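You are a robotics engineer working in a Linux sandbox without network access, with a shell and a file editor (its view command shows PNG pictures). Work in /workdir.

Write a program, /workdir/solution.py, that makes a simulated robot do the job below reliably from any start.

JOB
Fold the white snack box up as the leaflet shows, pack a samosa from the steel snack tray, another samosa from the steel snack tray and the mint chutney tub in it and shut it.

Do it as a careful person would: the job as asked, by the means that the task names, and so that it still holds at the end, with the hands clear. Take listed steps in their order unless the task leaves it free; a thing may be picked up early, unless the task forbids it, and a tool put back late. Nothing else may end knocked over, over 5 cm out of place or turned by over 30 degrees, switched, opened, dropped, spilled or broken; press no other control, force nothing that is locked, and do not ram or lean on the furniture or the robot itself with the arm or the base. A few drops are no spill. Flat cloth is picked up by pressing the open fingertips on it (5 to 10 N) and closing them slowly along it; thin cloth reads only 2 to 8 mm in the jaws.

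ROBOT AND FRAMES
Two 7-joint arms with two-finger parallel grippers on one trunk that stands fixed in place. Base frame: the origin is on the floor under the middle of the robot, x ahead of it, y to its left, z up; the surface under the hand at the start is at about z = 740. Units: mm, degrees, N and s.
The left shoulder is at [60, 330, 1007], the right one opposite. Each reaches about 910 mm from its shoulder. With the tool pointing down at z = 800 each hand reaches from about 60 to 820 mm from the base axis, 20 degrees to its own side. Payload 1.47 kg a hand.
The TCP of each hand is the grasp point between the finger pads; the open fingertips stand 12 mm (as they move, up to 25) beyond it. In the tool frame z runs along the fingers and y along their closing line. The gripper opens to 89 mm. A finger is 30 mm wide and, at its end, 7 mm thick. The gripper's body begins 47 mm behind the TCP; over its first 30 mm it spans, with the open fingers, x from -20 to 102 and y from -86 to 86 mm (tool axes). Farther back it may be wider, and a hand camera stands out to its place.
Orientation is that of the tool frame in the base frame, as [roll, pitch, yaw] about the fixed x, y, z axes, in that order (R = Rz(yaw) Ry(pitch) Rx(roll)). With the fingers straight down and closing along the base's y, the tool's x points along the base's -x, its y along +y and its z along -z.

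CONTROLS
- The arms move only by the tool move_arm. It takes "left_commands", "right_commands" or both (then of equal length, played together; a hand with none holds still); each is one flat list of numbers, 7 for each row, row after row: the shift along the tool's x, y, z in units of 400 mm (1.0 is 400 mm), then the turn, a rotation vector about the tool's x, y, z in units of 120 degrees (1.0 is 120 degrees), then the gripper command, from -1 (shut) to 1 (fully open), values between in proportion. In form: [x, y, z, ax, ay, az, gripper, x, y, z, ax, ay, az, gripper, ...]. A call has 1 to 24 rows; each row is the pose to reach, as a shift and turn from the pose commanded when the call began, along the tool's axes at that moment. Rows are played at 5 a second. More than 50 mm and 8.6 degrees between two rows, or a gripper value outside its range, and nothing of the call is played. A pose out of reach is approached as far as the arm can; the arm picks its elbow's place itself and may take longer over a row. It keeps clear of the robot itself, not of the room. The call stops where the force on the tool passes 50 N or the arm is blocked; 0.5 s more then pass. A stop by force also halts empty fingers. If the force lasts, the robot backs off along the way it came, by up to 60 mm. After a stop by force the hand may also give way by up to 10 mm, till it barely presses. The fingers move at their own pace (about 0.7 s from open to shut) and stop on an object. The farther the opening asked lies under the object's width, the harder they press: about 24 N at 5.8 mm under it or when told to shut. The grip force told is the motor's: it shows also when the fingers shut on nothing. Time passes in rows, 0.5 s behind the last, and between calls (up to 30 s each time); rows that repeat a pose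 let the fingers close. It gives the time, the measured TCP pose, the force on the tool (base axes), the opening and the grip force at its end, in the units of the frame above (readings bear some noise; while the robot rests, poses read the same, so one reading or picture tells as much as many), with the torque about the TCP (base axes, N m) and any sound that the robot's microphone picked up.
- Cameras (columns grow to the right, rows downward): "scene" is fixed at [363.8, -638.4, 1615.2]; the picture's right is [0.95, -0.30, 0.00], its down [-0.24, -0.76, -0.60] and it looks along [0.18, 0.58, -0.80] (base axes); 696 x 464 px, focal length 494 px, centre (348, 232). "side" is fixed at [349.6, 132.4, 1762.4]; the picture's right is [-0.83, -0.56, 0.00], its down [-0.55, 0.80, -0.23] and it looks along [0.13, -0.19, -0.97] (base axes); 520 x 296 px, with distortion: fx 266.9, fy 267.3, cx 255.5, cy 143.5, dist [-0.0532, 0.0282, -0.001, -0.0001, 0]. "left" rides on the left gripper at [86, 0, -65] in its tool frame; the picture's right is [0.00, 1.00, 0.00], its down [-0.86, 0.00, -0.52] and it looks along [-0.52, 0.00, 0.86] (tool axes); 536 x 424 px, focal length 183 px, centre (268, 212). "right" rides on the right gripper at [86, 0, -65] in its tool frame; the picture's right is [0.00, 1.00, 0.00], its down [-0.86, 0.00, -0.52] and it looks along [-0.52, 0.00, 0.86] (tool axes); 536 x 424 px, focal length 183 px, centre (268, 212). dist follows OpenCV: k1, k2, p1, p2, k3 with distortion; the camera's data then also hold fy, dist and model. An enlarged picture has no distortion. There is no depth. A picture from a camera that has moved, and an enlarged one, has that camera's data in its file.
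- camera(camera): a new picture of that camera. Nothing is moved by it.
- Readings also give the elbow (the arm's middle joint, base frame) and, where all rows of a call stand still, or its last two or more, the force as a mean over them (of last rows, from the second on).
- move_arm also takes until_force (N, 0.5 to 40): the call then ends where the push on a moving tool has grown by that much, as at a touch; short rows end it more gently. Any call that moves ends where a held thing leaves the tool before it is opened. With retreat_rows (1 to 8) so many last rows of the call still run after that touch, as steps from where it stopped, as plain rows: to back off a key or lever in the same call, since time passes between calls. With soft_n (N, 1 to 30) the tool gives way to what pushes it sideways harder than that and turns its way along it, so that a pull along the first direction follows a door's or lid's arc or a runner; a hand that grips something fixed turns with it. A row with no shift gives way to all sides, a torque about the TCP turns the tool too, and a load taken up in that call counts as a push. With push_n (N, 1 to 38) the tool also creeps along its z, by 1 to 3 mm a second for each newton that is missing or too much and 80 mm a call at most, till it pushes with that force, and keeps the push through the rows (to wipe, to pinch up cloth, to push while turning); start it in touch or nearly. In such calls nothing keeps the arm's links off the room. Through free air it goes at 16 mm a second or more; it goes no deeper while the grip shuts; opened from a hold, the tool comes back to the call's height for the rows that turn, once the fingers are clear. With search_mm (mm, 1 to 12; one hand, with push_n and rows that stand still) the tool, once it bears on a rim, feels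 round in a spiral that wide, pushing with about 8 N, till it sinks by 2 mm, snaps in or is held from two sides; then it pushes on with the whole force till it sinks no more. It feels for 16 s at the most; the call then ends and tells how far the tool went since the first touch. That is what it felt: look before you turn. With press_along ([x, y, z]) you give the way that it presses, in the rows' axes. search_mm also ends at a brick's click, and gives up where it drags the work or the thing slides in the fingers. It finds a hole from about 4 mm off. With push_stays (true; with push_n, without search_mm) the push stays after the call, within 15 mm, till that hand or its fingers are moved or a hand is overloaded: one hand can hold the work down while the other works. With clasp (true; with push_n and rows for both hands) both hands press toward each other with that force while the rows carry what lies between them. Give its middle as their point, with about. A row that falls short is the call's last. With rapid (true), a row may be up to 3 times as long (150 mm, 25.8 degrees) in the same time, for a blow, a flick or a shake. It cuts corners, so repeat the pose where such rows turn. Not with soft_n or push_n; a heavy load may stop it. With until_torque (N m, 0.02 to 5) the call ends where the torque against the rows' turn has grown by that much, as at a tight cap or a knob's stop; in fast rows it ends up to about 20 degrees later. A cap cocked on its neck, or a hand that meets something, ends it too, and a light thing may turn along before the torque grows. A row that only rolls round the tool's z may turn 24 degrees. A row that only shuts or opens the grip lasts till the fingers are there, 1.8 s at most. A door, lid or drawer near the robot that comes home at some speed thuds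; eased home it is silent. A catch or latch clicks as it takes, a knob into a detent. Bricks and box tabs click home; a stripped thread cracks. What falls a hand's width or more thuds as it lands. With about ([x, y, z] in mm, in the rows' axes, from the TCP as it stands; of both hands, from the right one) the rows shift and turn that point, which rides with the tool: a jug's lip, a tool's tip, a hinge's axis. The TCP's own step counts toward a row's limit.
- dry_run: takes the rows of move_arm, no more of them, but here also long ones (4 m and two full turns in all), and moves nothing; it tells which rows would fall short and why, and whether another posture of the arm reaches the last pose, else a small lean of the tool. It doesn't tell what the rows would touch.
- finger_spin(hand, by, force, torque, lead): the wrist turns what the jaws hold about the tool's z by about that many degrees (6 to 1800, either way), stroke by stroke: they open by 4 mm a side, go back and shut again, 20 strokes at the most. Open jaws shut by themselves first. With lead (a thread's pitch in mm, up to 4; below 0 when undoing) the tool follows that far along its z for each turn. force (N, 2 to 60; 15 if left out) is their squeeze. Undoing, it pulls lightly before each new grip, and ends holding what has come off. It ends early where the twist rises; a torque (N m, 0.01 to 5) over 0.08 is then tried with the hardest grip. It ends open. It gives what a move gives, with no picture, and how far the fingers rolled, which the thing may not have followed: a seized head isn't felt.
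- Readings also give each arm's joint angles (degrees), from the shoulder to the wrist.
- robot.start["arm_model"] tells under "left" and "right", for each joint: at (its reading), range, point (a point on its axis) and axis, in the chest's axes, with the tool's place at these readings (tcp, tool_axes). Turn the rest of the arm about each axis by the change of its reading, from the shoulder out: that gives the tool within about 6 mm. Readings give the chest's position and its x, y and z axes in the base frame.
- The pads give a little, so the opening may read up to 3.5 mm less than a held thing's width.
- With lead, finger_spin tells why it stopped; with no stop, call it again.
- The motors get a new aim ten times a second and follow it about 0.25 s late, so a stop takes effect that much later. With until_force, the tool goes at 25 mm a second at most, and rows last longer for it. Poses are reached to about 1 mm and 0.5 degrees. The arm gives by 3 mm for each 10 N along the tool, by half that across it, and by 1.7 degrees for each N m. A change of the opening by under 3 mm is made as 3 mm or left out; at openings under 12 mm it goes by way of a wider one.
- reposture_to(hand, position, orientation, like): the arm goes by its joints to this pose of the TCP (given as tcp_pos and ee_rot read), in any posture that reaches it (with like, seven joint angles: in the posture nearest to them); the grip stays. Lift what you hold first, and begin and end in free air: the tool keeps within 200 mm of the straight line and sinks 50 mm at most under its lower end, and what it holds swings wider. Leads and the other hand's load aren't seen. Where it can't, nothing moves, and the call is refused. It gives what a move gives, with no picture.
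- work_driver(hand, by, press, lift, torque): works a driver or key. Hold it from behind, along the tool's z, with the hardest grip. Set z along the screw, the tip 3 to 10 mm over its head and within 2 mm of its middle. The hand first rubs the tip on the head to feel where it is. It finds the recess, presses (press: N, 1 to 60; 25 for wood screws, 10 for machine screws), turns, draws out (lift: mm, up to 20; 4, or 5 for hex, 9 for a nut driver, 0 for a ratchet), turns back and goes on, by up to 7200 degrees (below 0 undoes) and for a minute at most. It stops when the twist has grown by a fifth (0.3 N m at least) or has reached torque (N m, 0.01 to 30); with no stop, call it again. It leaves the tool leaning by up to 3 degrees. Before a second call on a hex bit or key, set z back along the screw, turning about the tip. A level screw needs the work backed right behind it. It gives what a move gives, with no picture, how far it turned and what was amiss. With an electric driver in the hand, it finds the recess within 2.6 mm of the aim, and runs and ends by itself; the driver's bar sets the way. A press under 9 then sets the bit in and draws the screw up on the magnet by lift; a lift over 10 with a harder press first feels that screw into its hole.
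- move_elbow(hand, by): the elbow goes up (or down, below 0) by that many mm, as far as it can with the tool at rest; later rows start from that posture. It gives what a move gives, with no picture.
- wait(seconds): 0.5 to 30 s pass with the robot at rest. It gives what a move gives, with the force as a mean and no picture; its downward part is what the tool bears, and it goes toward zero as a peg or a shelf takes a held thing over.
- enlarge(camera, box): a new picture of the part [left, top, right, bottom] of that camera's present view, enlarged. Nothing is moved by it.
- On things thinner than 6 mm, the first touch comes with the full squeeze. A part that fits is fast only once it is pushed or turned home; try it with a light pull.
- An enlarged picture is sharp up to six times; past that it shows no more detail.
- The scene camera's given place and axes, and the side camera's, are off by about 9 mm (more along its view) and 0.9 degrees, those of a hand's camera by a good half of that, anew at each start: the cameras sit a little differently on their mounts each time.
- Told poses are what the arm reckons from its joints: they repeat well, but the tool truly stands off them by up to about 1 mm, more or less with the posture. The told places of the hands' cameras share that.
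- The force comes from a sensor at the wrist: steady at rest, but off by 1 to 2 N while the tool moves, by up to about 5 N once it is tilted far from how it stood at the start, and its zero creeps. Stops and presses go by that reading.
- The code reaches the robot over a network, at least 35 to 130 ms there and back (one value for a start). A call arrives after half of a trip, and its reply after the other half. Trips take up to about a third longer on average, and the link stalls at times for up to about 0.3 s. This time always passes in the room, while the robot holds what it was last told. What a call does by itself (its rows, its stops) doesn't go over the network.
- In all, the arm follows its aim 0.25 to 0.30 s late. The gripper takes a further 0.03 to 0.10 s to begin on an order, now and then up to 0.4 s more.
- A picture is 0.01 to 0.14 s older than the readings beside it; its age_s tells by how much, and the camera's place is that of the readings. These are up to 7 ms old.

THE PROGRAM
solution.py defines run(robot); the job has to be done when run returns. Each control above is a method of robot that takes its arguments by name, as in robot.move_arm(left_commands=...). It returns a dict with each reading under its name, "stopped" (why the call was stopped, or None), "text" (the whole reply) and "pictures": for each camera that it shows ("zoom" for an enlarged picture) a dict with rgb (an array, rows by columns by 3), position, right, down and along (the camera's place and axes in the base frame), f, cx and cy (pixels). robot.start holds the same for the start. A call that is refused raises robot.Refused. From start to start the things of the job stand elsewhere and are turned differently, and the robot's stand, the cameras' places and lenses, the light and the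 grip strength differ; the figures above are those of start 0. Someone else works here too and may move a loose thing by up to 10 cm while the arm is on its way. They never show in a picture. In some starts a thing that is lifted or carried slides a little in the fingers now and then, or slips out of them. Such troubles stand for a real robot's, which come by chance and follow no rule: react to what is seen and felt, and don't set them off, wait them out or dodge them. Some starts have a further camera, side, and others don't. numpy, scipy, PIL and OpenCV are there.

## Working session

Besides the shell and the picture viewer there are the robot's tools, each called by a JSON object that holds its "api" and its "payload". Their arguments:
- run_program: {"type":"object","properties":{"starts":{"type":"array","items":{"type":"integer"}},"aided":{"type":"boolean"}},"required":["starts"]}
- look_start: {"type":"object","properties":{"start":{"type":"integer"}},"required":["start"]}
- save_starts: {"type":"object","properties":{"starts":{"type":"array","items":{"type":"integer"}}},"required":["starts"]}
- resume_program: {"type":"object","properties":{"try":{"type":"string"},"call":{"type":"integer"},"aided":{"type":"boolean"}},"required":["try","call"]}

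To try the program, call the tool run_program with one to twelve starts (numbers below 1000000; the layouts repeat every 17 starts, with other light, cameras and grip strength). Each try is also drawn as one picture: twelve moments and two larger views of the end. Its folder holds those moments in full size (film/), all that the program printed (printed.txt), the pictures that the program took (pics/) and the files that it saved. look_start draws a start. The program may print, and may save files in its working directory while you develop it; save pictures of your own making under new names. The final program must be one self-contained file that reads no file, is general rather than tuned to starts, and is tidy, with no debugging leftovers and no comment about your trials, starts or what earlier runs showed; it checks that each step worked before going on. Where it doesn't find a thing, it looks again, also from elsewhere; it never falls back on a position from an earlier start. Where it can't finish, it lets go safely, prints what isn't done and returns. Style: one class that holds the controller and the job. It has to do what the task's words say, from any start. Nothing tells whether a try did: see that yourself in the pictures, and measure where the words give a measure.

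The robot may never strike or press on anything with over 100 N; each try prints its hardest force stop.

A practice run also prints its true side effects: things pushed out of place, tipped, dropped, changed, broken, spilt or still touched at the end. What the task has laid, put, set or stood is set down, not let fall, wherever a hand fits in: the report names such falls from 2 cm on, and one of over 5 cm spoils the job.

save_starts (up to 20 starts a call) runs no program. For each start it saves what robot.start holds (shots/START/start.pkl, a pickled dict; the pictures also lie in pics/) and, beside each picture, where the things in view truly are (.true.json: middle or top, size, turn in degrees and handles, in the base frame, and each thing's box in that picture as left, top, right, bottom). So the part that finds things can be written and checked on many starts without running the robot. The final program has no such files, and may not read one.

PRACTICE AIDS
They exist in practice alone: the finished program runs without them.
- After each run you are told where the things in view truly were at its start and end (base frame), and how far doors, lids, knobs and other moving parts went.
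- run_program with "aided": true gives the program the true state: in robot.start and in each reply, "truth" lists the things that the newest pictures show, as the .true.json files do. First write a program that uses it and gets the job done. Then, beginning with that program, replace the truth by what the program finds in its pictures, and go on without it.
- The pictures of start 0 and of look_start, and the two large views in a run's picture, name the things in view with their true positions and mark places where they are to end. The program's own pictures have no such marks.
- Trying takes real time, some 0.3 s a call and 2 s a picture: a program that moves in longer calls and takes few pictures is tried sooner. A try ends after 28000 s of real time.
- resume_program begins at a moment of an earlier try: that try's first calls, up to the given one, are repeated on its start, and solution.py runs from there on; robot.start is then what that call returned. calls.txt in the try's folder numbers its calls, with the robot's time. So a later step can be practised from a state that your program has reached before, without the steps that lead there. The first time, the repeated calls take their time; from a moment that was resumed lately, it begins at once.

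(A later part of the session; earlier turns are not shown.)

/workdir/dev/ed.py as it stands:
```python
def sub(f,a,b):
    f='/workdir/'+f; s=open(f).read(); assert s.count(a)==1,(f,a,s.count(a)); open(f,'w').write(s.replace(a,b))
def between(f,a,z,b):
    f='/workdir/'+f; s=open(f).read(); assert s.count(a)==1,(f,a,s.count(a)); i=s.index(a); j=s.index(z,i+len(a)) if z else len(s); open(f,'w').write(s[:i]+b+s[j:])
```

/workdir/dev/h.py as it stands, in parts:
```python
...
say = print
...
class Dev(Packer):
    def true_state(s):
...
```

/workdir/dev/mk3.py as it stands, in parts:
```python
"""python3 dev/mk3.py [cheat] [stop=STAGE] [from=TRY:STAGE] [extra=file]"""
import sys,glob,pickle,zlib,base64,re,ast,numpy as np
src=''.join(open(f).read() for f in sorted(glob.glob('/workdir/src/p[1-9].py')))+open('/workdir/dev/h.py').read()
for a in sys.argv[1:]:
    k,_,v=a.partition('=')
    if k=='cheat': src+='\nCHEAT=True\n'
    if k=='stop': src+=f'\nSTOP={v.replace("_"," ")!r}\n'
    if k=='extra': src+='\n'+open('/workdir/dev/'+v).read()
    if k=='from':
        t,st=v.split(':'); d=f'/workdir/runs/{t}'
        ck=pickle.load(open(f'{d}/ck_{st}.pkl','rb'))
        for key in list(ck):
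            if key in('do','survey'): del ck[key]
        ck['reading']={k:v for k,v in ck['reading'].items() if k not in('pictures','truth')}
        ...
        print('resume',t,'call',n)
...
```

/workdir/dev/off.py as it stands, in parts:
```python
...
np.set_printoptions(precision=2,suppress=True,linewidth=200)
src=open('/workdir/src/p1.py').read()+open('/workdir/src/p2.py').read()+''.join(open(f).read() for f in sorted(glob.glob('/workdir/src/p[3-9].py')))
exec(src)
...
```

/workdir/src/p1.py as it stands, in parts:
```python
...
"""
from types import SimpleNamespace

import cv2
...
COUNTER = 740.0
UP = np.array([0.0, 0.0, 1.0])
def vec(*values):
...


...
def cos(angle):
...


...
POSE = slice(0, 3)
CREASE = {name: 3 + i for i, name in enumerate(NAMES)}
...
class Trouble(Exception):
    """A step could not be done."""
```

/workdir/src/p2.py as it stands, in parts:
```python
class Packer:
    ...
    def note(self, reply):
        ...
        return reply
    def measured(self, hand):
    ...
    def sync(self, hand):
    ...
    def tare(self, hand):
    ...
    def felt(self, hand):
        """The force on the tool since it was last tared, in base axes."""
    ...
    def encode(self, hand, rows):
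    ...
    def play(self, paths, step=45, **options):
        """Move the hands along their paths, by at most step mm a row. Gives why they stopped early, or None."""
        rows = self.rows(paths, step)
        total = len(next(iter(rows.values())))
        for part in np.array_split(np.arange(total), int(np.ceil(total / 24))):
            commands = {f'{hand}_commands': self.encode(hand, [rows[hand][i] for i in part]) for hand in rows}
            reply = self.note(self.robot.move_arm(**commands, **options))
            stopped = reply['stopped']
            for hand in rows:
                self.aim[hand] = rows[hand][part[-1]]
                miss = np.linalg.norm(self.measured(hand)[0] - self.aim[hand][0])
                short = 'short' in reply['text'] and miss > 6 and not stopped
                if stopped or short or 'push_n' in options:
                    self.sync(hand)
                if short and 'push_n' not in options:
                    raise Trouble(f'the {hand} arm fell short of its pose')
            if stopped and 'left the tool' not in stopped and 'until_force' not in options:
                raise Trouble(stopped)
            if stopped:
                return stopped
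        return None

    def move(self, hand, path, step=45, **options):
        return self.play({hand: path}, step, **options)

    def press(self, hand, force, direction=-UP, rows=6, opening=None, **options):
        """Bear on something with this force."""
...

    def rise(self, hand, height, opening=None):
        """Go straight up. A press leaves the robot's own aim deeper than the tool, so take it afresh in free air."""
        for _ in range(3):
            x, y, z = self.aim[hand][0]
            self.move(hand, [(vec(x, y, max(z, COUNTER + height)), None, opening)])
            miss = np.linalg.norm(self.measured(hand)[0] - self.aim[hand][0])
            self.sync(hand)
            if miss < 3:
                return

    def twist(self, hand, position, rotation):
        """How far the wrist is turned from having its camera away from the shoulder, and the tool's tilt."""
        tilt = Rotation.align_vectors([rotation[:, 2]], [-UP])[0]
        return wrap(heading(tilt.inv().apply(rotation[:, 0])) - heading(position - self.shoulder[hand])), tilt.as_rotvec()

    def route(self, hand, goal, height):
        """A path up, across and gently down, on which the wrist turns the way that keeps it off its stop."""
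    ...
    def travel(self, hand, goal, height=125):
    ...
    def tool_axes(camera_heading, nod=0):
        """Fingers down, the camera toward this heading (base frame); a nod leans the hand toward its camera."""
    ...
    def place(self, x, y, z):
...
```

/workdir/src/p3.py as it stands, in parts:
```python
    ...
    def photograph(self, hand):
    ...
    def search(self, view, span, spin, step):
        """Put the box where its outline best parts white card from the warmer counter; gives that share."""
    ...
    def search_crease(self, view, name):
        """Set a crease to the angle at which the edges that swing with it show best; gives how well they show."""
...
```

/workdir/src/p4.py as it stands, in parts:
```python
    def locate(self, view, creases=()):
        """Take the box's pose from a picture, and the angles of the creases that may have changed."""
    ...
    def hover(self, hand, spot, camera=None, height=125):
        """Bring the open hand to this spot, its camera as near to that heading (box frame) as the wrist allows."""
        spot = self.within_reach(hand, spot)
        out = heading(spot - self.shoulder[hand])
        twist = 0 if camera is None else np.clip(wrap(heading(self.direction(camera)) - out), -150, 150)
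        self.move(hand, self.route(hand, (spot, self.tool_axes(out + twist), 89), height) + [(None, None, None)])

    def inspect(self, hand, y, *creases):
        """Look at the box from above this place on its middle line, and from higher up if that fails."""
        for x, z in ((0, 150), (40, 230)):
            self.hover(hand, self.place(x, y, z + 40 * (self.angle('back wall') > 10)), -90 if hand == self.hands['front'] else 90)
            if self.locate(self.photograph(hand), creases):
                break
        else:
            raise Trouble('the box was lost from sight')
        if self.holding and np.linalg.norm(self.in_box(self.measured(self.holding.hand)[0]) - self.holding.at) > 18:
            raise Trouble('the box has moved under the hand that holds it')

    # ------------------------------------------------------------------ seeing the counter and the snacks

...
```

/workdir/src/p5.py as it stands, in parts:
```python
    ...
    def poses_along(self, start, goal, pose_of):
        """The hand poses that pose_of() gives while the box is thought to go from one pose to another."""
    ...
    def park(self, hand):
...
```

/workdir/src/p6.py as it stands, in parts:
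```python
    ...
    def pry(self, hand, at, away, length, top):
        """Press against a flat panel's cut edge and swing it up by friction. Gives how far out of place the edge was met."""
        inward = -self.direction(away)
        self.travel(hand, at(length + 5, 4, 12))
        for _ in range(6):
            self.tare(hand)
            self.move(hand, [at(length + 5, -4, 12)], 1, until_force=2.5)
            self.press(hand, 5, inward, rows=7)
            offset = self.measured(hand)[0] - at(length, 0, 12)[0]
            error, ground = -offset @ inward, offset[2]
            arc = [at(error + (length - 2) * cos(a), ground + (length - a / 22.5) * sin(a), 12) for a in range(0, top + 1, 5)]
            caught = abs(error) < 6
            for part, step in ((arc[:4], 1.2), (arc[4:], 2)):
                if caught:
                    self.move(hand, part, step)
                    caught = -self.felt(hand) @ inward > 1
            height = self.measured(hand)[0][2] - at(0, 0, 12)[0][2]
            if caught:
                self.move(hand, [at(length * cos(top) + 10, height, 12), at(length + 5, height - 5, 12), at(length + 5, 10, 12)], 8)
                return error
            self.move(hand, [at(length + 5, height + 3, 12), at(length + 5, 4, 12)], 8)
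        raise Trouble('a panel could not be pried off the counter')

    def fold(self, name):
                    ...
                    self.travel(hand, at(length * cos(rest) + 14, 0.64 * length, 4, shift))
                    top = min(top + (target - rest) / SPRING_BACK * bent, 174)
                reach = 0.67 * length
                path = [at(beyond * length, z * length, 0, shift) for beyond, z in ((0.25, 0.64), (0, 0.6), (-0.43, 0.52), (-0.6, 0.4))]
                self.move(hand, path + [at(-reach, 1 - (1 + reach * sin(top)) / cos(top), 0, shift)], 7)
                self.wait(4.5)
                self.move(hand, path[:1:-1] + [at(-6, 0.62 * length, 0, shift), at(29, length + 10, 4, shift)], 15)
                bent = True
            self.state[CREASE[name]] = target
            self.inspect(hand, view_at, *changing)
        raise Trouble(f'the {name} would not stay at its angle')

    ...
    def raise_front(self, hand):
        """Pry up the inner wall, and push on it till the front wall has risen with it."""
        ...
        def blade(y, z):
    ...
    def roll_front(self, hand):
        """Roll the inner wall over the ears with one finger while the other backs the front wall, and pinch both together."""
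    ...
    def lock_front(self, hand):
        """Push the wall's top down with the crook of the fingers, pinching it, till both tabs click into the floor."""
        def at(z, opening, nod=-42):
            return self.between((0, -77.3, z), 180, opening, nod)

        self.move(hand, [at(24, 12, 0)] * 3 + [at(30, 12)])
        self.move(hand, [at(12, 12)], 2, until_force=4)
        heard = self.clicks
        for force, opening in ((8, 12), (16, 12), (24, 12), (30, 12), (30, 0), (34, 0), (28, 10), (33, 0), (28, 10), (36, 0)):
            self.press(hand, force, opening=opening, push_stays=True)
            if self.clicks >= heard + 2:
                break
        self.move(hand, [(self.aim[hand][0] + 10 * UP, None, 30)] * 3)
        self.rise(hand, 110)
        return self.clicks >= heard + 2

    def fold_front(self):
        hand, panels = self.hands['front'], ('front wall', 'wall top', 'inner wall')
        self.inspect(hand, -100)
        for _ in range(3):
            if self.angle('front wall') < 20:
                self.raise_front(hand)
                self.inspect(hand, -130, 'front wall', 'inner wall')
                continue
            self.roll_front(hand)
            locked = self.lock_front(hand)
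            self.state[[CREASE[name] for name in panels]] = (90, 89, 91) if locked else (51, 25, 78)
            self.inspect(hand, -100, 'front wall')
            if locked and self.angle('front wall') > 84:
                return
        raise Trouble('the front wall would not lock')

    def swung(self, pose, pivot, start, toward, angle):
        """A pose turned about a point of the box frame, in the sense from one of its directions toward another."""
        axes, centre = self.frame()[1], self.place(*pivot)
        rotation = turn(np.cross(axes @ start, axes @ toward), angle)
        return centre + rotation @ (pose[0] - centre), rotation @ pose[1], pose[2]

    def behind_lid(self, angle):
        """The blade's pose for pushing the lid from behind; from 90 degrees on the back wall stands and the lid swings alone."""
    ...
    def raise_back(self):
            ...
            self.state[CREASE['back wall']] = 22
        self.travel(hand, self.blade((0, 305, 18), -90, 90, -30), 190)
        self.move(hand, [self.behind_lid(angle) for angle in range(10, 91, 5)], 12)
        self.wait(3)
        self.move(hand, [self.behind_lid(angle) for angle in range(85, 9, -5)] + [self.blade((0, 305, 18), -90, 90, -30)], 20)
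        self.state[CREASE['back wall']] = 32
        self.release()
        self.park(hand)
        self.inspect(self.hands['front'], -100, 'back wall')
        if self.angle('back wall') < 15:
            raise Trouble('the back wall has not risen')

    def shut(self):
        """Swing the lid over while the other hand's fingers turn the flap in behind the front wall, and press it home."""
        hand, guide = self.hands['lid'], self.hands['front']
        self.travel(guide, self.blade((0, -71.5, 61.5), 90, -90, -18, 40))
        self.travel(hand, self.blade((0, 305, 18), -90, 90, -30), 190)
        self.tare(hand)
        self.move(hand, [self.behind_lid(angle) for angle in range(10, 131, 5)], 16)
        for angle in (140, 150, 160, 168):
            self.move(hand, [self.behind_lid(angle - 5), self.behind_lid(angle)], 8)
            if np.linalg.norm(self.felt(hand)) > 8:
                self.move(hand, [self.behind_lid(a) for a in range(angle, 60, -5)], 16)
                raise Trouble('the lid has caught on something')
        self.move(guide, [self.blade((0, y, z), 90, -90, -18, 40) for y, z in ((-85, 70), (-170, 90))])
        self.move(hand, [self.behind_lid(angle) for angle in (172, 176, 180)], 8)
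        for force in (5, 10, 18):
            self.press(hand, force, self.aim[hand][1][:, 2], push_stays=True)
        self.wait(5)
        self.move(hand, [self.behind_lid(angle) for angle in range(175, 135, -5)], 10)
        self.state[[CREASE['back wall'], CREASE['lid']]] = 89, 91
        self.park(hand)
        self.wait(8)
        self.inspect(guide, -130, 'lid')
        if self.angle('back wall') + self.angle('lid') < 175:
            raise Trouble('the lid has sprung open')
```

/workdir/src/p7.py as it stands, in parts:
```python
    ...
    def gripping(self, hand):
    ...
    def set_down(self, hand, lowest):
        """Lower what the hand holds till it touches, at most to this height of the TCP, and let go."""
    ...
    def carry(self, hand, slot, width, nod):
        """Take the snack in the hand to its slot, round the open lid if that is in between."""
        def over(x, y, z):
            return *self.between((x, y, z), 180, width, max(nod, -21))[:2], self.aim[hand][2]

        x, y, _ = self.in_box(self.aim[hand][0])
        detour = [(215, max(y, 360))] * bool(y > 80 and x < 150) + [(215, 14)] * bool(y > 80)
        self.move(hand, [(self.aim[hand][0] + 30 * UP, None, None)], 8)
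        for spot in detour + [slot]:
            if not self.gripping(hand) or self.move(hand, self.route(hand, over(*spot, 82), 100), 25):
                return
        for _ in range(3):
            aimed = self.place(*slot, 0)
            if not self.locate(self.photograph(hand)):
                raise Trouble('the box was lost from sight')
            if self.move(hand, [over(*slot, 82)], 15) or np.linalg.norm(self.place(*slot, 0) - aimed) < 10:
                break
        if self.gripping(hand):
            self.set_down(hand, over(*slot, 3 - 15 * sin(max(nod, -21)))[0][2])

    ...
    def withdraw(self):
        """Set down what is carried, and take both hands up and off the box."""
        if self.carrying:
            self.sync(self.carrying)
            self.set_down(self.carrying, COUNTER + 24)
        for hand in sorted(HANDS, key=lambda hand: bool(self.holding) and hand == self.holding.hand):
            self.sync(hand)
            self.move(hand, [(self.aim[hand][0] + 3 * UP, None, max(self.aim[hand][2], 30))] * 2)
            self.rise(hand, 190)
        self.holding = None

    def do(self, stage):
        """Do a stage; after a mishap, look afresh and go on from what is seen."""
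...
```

View /workdir/v/a.png

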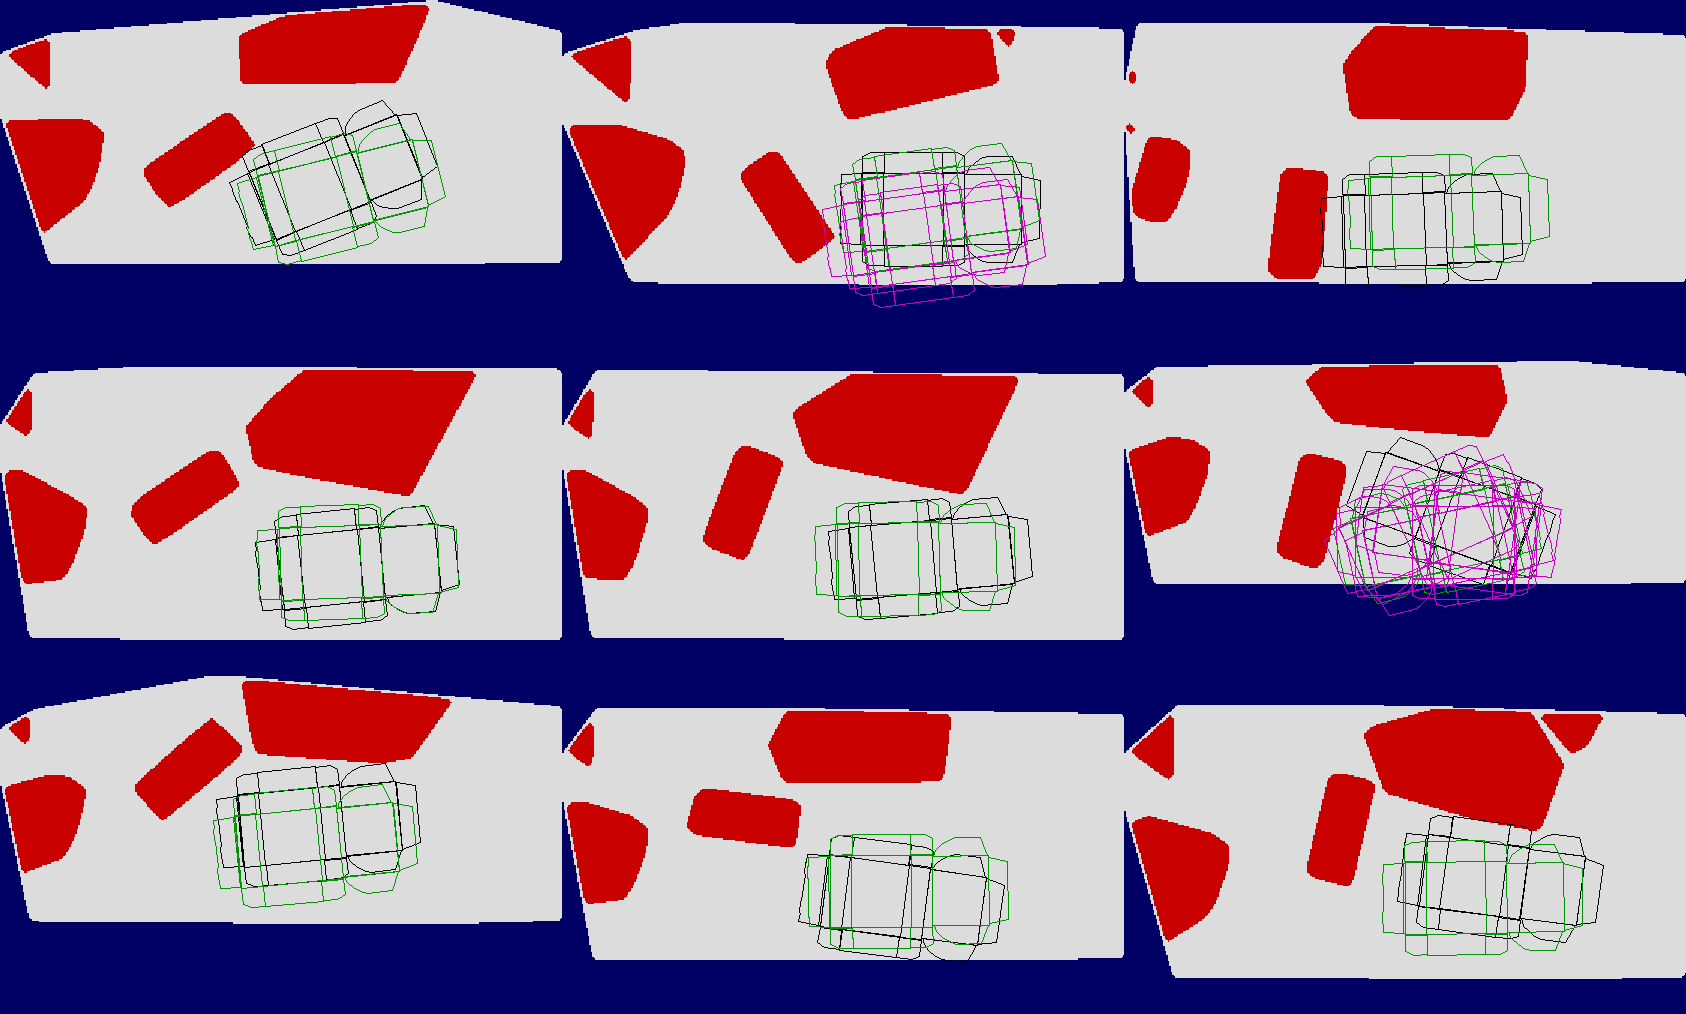

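```bash
cd /workdir/dev; grep -h 'drag' ../runs/070_start16/trace.txt | cut -c1-220; cat > /tmp/e.py <<'E'
import sys; sys.path.insert(0,'/workdir/dev')
from ed import *
sub('src/p1.py','from types import SimpleNamespace\n','import re\nfrom types import SimpleNamespace\n')
between('src/p2.py','        rows = self.rows(paths, step)','    def move(','''        rows = self.rows(paths, step)
        while total := len(next(iter(rows.values()))):
            count = int(np.ceil(total / np.ceil(total / 24)))
            commands = {f'{hand}_commands': self.encode(hand, rows[hand][:count]) for hand in rows}
            reply = self.note(self.robot.move_arm(**commands, **options))
            stopped = reply['stopped']
            for hand in rows:
                self.aim[hand] = rows[hand][count - 1]
                miss = np.linalg.norm(self.measured(hand)[0] - self.aim[hand][0])
                short = 'short' in reply['text'] and miss > 6 and not stopped
                if stopped or short or 'push_n' in options:
                    self.sync(hand)
                if short and 'push_n' not in options:
                    raise Trouble(f'the {hand} arm fell short of its pose')
            if stopped and 'left the tool' in stopped and not self.carrying:
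                count = max(int(re.search(r'\\d+', stopped).group()) - 1, 1)
            elif stopped and ('left the tool' in stopped or 'until_force' in options):
                return stopped
            elif stopped:
                raise Trouble(stopped)
            rows = {hand: rest[count:] for hand, rest in rows.items()}
        return None

''')
between('src/p2.py','    def rise(','    def twist(','''    def settle(self, hand, path):
        """Move into free air and rest there. A press leaves the robot's own aim deeper than the tool, so take it afresh."""
        self.move(hand, path + [(None, None, None)])
        goal = self.aim[hand]
        self.sync(hand)
        if np.linalg.norm(self.aim[hand][0] - goal[0]) > 3:
            self.move(hand, [goal])

    def rise(self, hand, height, opening=None):
        x, y, z = self.aim[hand][0]
        self.settle(hand, [(vec(x, y, max(z, COUNTER + height)), None, opening)])

''')
sub('src/p4.py',"self.move(hand, self.route(hand, (spot, self.tool_axes(out + twist), 89), height) + [(None, None, None)])","self.settle(hand, self.route(hand, (spot, self.tool_axes(out + twist), 89), height))")
sub('src/p4.py','''            if self.locate(self.photograph(hand), creases):
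                break''','''            view = self.photograph(hand)
            if self.locate(view, creases):
                break''')
sub('src/p4.py','''            raise Trouble('the box has moved under the hand that holds it')
''','''            raise Trouble('the box has moved under the hand that holds it')
        return view
''')
sub('src/p6.py','''                self.move(hand, [at(length * cos(top) + 10, height, 12), at(length + 5, height - 5, 12), at(length + 5, 10, 12)], 8)
                return error
            self.move(hand, [at(length + 5, height + 3, 12), at(length + 5, 4, 12)], 8)
''','''                self.move(hand, [at(length * cos(top) + 10, height, 12), at(length + 5, height - 5, 12)], 8)
                self.settle(hand, [at(length + 5, 10, 12)])
                return error - 0.8
            self.move(hand, [at(length + 9, height + 3, 12)], 8)
            self.settle(hand, [at(length + 7, 6, 12)])
            self.move(hand, [at(length + 5, 4, 12)])
''')
sub('src/p6.py','''            self.state[CREASE[name]] = target
''','''            self.state[[CREASE[other] for other in changing]] = [target] + [-28] * (len(changing) - 1)
''')
between('src/p6.py','''        self.move(hand, [at(12, 12)], 2, until_force=4)''','    def swung(','''        self.move(hand, [at(23, 12)], 3)
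        for force, opening in ((8, 12), (12, 12), (12, 0), (20, 0), (28, 0), (28, 10), (33, 0), (28, 10), (36, 0), (30, 10), (38, 0)):
            self.press(hand, force, opening=opening, push_stays=True)
            if self.clicks >= 2:
                break
        self.move(hand, [(self.aim[hand][0] + 10 * UP, None, 30)] * 3)
        self.rise(hand, 110)

    def fold_front(self):
        hand, panels = self.hands['front'], ('front wall', 'wall top', 'inner wall')
        self.inspect(hand, -100)
        for _ in range(4):
            if self.angle('front wall') > 80:
                return
            if self.angle('front wall') < 20:
                self.raise_front(hand)
                self.inspect(hand, -130, 'front wall', 'inner wall')
                continue
            self.clicks = 0
            self.state[[CREASE[name] for name in panels]] = 51, 25, 78
            self.roll_front(hand)
            self.lock_front(hand)
            if self.clicks >= 2:
                self.state[[CREASE[name] for name in panels]] = 90, 89, 91
                return
            self.inspect(hand, -130, 'front wall')
        raise Trouble('the front wall would not lock')

''')
sub('src/p6.py',"self.inspect(self.hands['front'], -100, 'back wall')","self.inspect(self.hands['front'], 20, 'back wall')")
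between('src/p6.py','''        self.travel(guide, self.blade((0, -71.5, 61.5)''','''        self.move(hand, [self.behind_lid(angle) for angle in (172''','''
        def before_flap(y, z):
            return self.blade((0, y, z), 90, -90, -18, 40)

        self.travel(guide, before_flap(-115, 84))
        self.travel(hand, self.blade((0, 305, 18), -90, 90, -30), 190)
        self.tare(hand)
        self.move(hand, [self.behind_lid(angle) for angle in range(10, 131, 5)], 16)
        for angle, y, z in ((140, -115, 84), (150, -115, 84), (158, -115, 84), (158, -65, 84), (162, -67.5, 74), (166, -69.5, 66)):
            self.play({hand: [self.behind_lid(angle)], guide: [before_flap(y, z)]}, 5)
            if np.linalg.norm(self.felt(hand)) > 8:
                self.move(hand, [self.behind_lid(a) for a in range(angle, 9, -5)], 16)
                raise Trouble('the lid has caught on something')
        self.move(guide, [before_flap(-85, 72), before_flap(-170, 90)], 15)
''')
between('src/p6.py','''        self.inspect(guide, -130, 'lid')''','','''        shows = self.search_crease(self.inspect(guide, -130), 'lid')
        if shows < 45 or self.angle('back wall') + self.angle('lid') < 175:
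            raise Trouble('the lid has sprung open')
''')
between('src/p7.py','''        for _ in range(3):
            aimed = self.place(*slot, 0)''','''        if self.gripping(hand):
            self.set_down(hand, over''','''        known = self.state.copy()
        in_place = self.locate(self.photograph(hand)) and np.linalg.norm((self.state - known)[POSE] * (1, 1, 2)) < 15
        self.state = known
        if not in_place:
            self.move(hand, [over(0, 0, 180)], 25)
            if not self.locate(self.photograph(hand)):
                raise Trouble('the box was lost from sight')
            self.move(hand, self.route(hand, over(*slot, 82), 100), 25)
''')
sub('src/p7.py','''            self.rise(hand, 190)
        self.holding = None''','''            self.rise(hand, 190)
            if self.holding and hand != self.holding.hand:
                self.park(hand)
        self.holding = None''')
E
python3 /tmp/e.py
cat > x2.py <<'E'
def do(s, stage):
    hand='right'
    def look():
        s.rise(hand,150); s.photograph(hand); s.photograph(hand); t=s.true_state(); d=(t-s.state)[POSE]; s.state[POSE]=t[POSE]; return d
    look()
    for at,cam,op,force,shift in (((0,20),180,89,10,(0,-60,0)),((0,20),180,89,10,(0,0,20)),((0,20),180,89,10,(0,-80,25)),((0,20),180,89,20,(0,0,20)),((-124,0),180,89,10,(0,0,-20)),((0,-108),90,89,10,(0,0,-20)),((0,20),180,89,4,(0,0,-20))):
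        here=s.state[POSE].copy()
        path=s.poses_along(here,here+shift,lambda: s.between((*at,2),cam,op))
        s.travel(hand,(path[0][0]+3*UP,*path[0][1:])); s.press(hand,force)
        s.move(hand,[(vec(*p[:2],s.aim[hand][0][2]),r,w) for p,r,w in path],10,push_n=force)
        F=np.array(s.reading['right_force']),np.array(s.reading['right_torque'])*100
        say(at,cam,force,shift,'->',look(),*F)
    raise SystemExit
Dev.do=do
E
python3 mk3.py extra=x2.py
```

```text
22 42s get_ready>drag>travel move_arm | l [  -8.7 -132.3    4.8] F[-0.1 -0.3  0.1] w0.0/20 j[-3. 29.] ||  @473,-171,171
23 47s get_ready>drag>travel move_arm | r [ -2.4 197.7   4.2] F[ 0.4 -0.1 -0.3] w0.0/23 j[-18.   0.] ||  @473,-171,171
24 48s get_ready>drag move_arm | l [  -9.4 -132.1    1.5] F[ 4.  -2.8  9.3] w0.0/22 j[-3. 28.] | r [ -3.2 198.    0.8] F[2.8 0.7 9.3] w0.0/22 j[-18.  -0.] ||  @474,-172,171
25 51s get_ready>drag move_arm | l [  63.9 -120.3    1.5] F[-4.5 -0.6  8.8] w0.0/22 j[-4. 43.] | r [ 11.9 204.8   0.9] F[-0.   0.1  8.6] w0.0/22 j[-17. -11.] ||  @438,-175,178
26 52s get_ready>drag>rise move_arm | l [  11.3 -129.4   94.6] F[-0.2 -0.  -0.1] w0.0/21 j[-5. 45.] | r [  0.4 200.5   0.9] F[-0.5  0.2  6.9] w0.0/22 j[-17. -11.] ||  @438,-175,178
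27 53s get_ready>drag>rise move_arm | l [  11.2 -129.3  100.1] F[ 0.  -0.1  0.4] w0.0/20 j[-4. 45.] | r [  0.4 200.5   0.9] F[-0.7  0.1  7.6] w0.0/22 j[-17. -11.] ||  @438,-175,178
28 54s get_ready>drag>rise move_arm | r [  2.8 200.   96. ] F[ 0.3  0.4 -0.5] w0.0/22 j[-18.  -3.] ||  @437,-175,178
29 55s get_ready>drag>rise move_arm | r [  3.1 200.  101.2] F[ 0.6 -0.1 -0.2] w0.0/23 j[-18.  -3.] ||  @437,-175,178
```

{"api": "run_program", "payload": {"starts": [5], "aided": true}}

```text
start 5: the program ran to its end; ended at 97 s after 68 calls; force stops 0; side effects: none; picture: runs/072_start5/film.png
truly, at the start (base frame, mm): white snack box middle [509.0, -240.0, 741.0], turned -20.0 degrees; samosa middle [543.0, 192.0, 754.0], turned -46.0 degrees; white snack box inside top [509.0, -238.0, 742.0], turned -20.0 degrees; samosa middle [461.0, 208.0, 754.0], turned -96.0 degrees; mint chutney tub middle [627.0, 165.0, 756.0], turned -104.0 degrees; white snack box left back ear middle [429.0, -97.0, 741.0], turned to 0.0 degrees (shut 90.0, open 0.0); white snack box left side middle [392.0, -197.0, 741.0], turned to 0.0 degrees (shut 90.0, open 0.0); white snack box back wall middle [545.0, -138.0, 741.0], turned to -0.0 degrees (shut 90.0, open 0.0); steel snack tray middle [540.0, 187.0, 746.0], turned -104.0 degrees; white snack box left lid wing middle [475.0, 2.0, 741.0], turned to 0.0 degrees (shut 90.0, open 0.0); white snack box left front ear middle [356.0, -297.0, 741.0], turned to -0.0 degrees (shut 90.0, open 0.0); white snack box lid middle [581.0, -41.0, 741.0], turned to 0.0 degrees (shut 90.0, open 0.0); white snack box front wall middle [472.0, -341.0, 741.0], turned to -0.0 degrees (shut 90.0, open 0.0); white snack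 box wall top middle [461.0, -369.0, 741.0], turned to 0.0 degrees (shut 90.0, open 0.0); white snack box right back ear middle [661.0, -182.0, 741.0], turned to 0.0 degrees (shut 90.0, open 0.0); white snack box right side middle [625.0, -282.0, 741.0], turned to -0.0 degrees (shut 90.0, open 0.0)
truly, at the end (base frame, mm): white snack box middle [485.0, -340.0, 741.0], turned -31.0 degrees; samosa middle [543.0, 192.0, 754.0], turned -46.0 degrees; white snack box inside top [486.0, -339.0, 742.0], turned -31.0 degrees; samosa middle [461.0, 208.0, 754.0], turned -96.0 degrees; mint chutney tub middle [627.0, 165.0, 756.0], turned -104.0 degrees; white snack box back wall middle [540.0, -248.0, 741.0], turned to -0.0 degrees (shut 90.0, open 0.0); white snack box right side middle [592.0, -403.0, 741.0], turned to 0.1 degrees (shut 90.0, open 0.0); white snack box front wall middle [431.0, -433.0, 741.0], turned to -0.0 degrees (shut 90.0, open 0.0); white snack box left side middle [378.0, -277.0, 741.0], turned to 0.3 degrees (shut 90.0, open 0.0); white snack box left lid wing middle [496.0, -97.0, 741.0], turned to 0.1 degrees (shut 90.0, open 0.0); white snack box lid flap middle [644.0, -72.0, 741.0], turned to 0.0 degrees (shut 90.0, open 0.0); white snack box right back ear middle [646.0, -312.0, 741.0], turned to 0.3 degrees (shut 90.0, open 0.0); white snack box lid middle [593.0, -158.0, 741.0], turned to 0.0 degrees (shut 90.0, open 0.0); white snack box wall top middle [415.0, -459.0, 741.0], turned to 0.2 degrees (shut 90.0, open 0.0); white snack box left back ear middle [433.0, -186.0, 741.0], turned to 0.3 degrees (shut 90.0, open 0.0); white snack box right front ear middle [538.0, -495.0, 741.0], turned to 0.2 degrees (shut 90.0, open 0.0)
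truly, parts that move: white snack box left back ear turns from 90 (shut) to 0 (open) degrees: 0 at the start, 0 to 0.3 on the way, 0.3 at the end; white snack box left side turns from 90 (shut) to 0 (open) degrees: 0 at the start, 0 to 0.3 on the way, 0.3 at the end; white snack box back wall turns from 90 (shut) to 0 (open) degrees: -0 at the start, -0 to 0.1 on the way, -0 at the end; white snack box left lid wing turns from 90 (shut) to 0 (open) degrees: 0 at the start, 0 to 0.1 on the way, 0.1 at the end; white snack box left front ear turns from 90 (shut) to 0 (open) degrees: -0 at the start, -0 to 0.2 on the way, 0.2 at the end; white snack box lid turns from 90 (shut) to 0 (open) degrees: 0 at the start, 0 to 0 on the way, 0 at the end; white snack box front wall turns from 90 (shut) to 0 (open) degrees: -0 at the start, -0 to 0.2 on the way, -0 at the end; white snack box wall top turns from 90 (shut) to 0 (open) degrees: 0 at the start, -0.1 to 0.2 on the way, 0.2 at the end
(0, 20) 180 10 (0, -60, 0) -> [  4. -44.   1.] [-1.4  3.4 10.3] [23.  0.  2.]
(0, 20) 180 10 (0, 0, 20) -> [-1.  0.  0.] [2.7 1.  8.1] [  3.   4. -17.]
(0, 20) 180 10 (0, -80, 25) -> [ -8. -60.   9.] [2.  2.6 6.3] [ 3. 14.  2.]
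(0, 20) 180 20 (0, 0, 20) -> [-3. -2.  1.] [ 2.3  2.1 16.9] [-13.  13. -29.]
(-124, 0) 180 10 (0, 0, -20) -> [ -1.  -4. -16.] [0.6 2.3 9.2] [23. -6. 19.]
(0, -108) 90 10 (0, 0, -20) -> [-14.   8.  -5.] [ 2.8 -1.3  9. ] [-15. -16.  14.]
(0, 20) 180 4 (0, 0, -20) -> [-1.  2. -1.] [-0.6 -1.2  5.2] [ 0. 11. 12.]
```

```bash
cd /workdir/dev; sed -i 's/072_start5/068_start22/' t4.py; python3 t4.py
```

```text
multiprocessing.pool.RemoteTraceback: 
"""
Traceback (most recent call last):
  File "/workdir/dev/t4.py", line 18, in one
    b,V,tray=get(d); t=time.time(); out=[]
             ~~~^^^
  File "/workdir/dev/t4.py", line 10, in get
    tray=[t for t in G[0][2]['things'] if 'tray' in t['name']][0]
         ~~~~~~~~~~~~~~~~~~~~~~~~~~~~~~~~~~~~~~~~~~~~~~~~~~~~~^^^
IndexError: list index out of range
"""

The above exception was the direct cause of the following exception:

Traceback (most recent call last):
  File "/workdir/dev/t4.py", line 37, in <module>
    with Pool(2) as p: R=p.map(one,D,1)
                         ~~~~~^^^^^^^^^
IndexError: list index out of range
```

```bash
cd /workdir/dev; sed -i "s/tray=\[t for t in G\[0\]\[2\]\['things'\] if 'tray' in t\['name'\]\]\[0\]/tray=next((t for g in G for t in g[2]['things'] if 'tray' in t['name']),None)/" t4.py; python3 t4.py
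```

```text
_start0 [ 499. -129.  202.] to tray -9 w 129 [ 4. 10.] -89
    sides [-32. -32. -24.] [ 12  20   6  20   7   7   7  92  21 101] 1.4s
start18 [ 439. -241.  180.] to tray 12 w 130 
    sides [0. 8. 8.] [ 11  11   6 -13 -45 -45 -45  40 -12  46]
    front wall [ 16.   8. -28.] [ 16  18 -60  20 -25 -25 -27  48 -27  66]
    flap [ 56. 104.   0.] [-43 -36 -63 -36  28  28  15  28  15  28] 2.9s
_start2 [383. -26. 182.] to tray -24 w 139 [-3.  4.] 89
    sides [ 48. -80.   0.] [25 49 48 18 58 57 20 82 87 92] 1.3s
start20 [ 382. -186.  186.] to tray 129 w 129 
    sides [16.  0. -4.] [12 15 23 27 20 10 15 58 46 66] 1.6s
start21 [ 408. -214.  185.] to tray 175 w 133 
    sides [ 0. 40. -4.] [14 21 24 24 24 19 14 64 50 73] 1.4s
start22 [ 508. -240.  340.] to tray 20 w 132 
    turn [ 520. -320.  368.] {'right': ((-124, 0, 2), 0, 89)} 67 -2
    turn [ 600. -400.  398.] {'right': ((-124, 0, 2), 0, 89)} 34 -23
    turn [ 660. -460.  428.] {'right': ((-124, 0, 2), 0, 89)} 38 -28
    turn [ 660. -500.  458.] {'right': ((124, 0, 2), 180, 89)} 39 -31
    turn [ 620. -500.  488.] {'right': ((124, 0, 2), 180, 89)} 37 -42
    turn [ 540. -420.  518.] {'right': ((124, 0, 2), 180, 89)} 36 -42
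    turn [ 520. -340.  525.] {'right': ((-124, 0, 2), 180, 89)} 38 -35
    turn [ 520. -260.  525.] {'right': ((-124, 0, 2), 180, 89)} 42 -35
    turn [ 520. -180.  532.] {'right': ((124, 0, 2), 0, 89)} 63 -2
    turn [ 500. -120.  555.] {'right': ((124, 0, 2), 180, 89)} 36 -22
    sides [16. 16. -4.] [13 16 15 10 10 10 10 68 32 79] 1.9s
_start6 [595. -83. 186.] to tray 39 w 128 
    sides [-56.   8.   0.] [ 33  55  16  55  18  17  18  80  30 108] 1.1s
_start7 [ 461. -237.  172.] to tray 104 w 131 
    sides [-56.  48.   8.] [18 17 30 34 15 14 14 63 40 72] 1.2s
start25 [ 407. -139.  172.] to tray 40 w 129 
    sides [ 16. -16.   8.] [16 35 41 48 34 34 16 74 55 83] 2.0s
_start9 [550. -69. 152.] to tray -42 w 141 [1. 3.] 90
    sides [-32. -80.  40.] [ 16  41   8   8 -26 -26 -26  51   0  67]
    flap [-24.  32.   0.] [-11   8   8 -25  14  14  14  61  40  69] 2.4s
start10 [452. -55. 152.] to tray 20 w 127 [2. 8.] 89
    sides [ 32. -32.  16.] [ 22  22  21  16  63  63  15 116  59 101] 1.1s
start11 [ 422. -239.  209.] to tray 28 w 124 [0. 7.] 89
    sides [  0.  16. -28.] [ 14  24   8 -17 -24 -24 -24  61   2  69]
    front wall [  0.   0. -28.] [  8 -26 -49   8   0   0 -89  49  -8  49]
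    near wing [-8. 40. 28.] [-20 -20 -20 -61  15  15  15  66  39  75] 2.9s
start12 [ 493. -145.  151.] to tray 52 w 128 [2. 6.] 89
    sides [-16.   8.  28.] [ 22  52  21  36  19  19  19  94  32 104] 1.7s
start13 [ 415. -153.  163.] to tray 39 w 130 [ 2. 11.] 90
    sides [16.  0. 16.] [23 23 23 23 32 32 18 79 51 89] 1.8s
start14 [ 480. -106.  143.] to tray 100 w 133 [ 3. 10.] -90
    sides [ 8.  0. 32.] [ 30  60  20  60  39  39  17 112  44 112] 1.9s
start15 [ 554. -157.  159.] to tray 94 w 130 
    sides [-40.  64.  20.] [ 15  63  15  63  28  28  19 110  35 112] 1.5s
start16 [ 473. -172.  171.] to tray 24 w 130 [4. 9.] -90
    sides [-32.   0.   4.] [ 22  22  18  16  14  14  13  91  29 101] 1.3s
```

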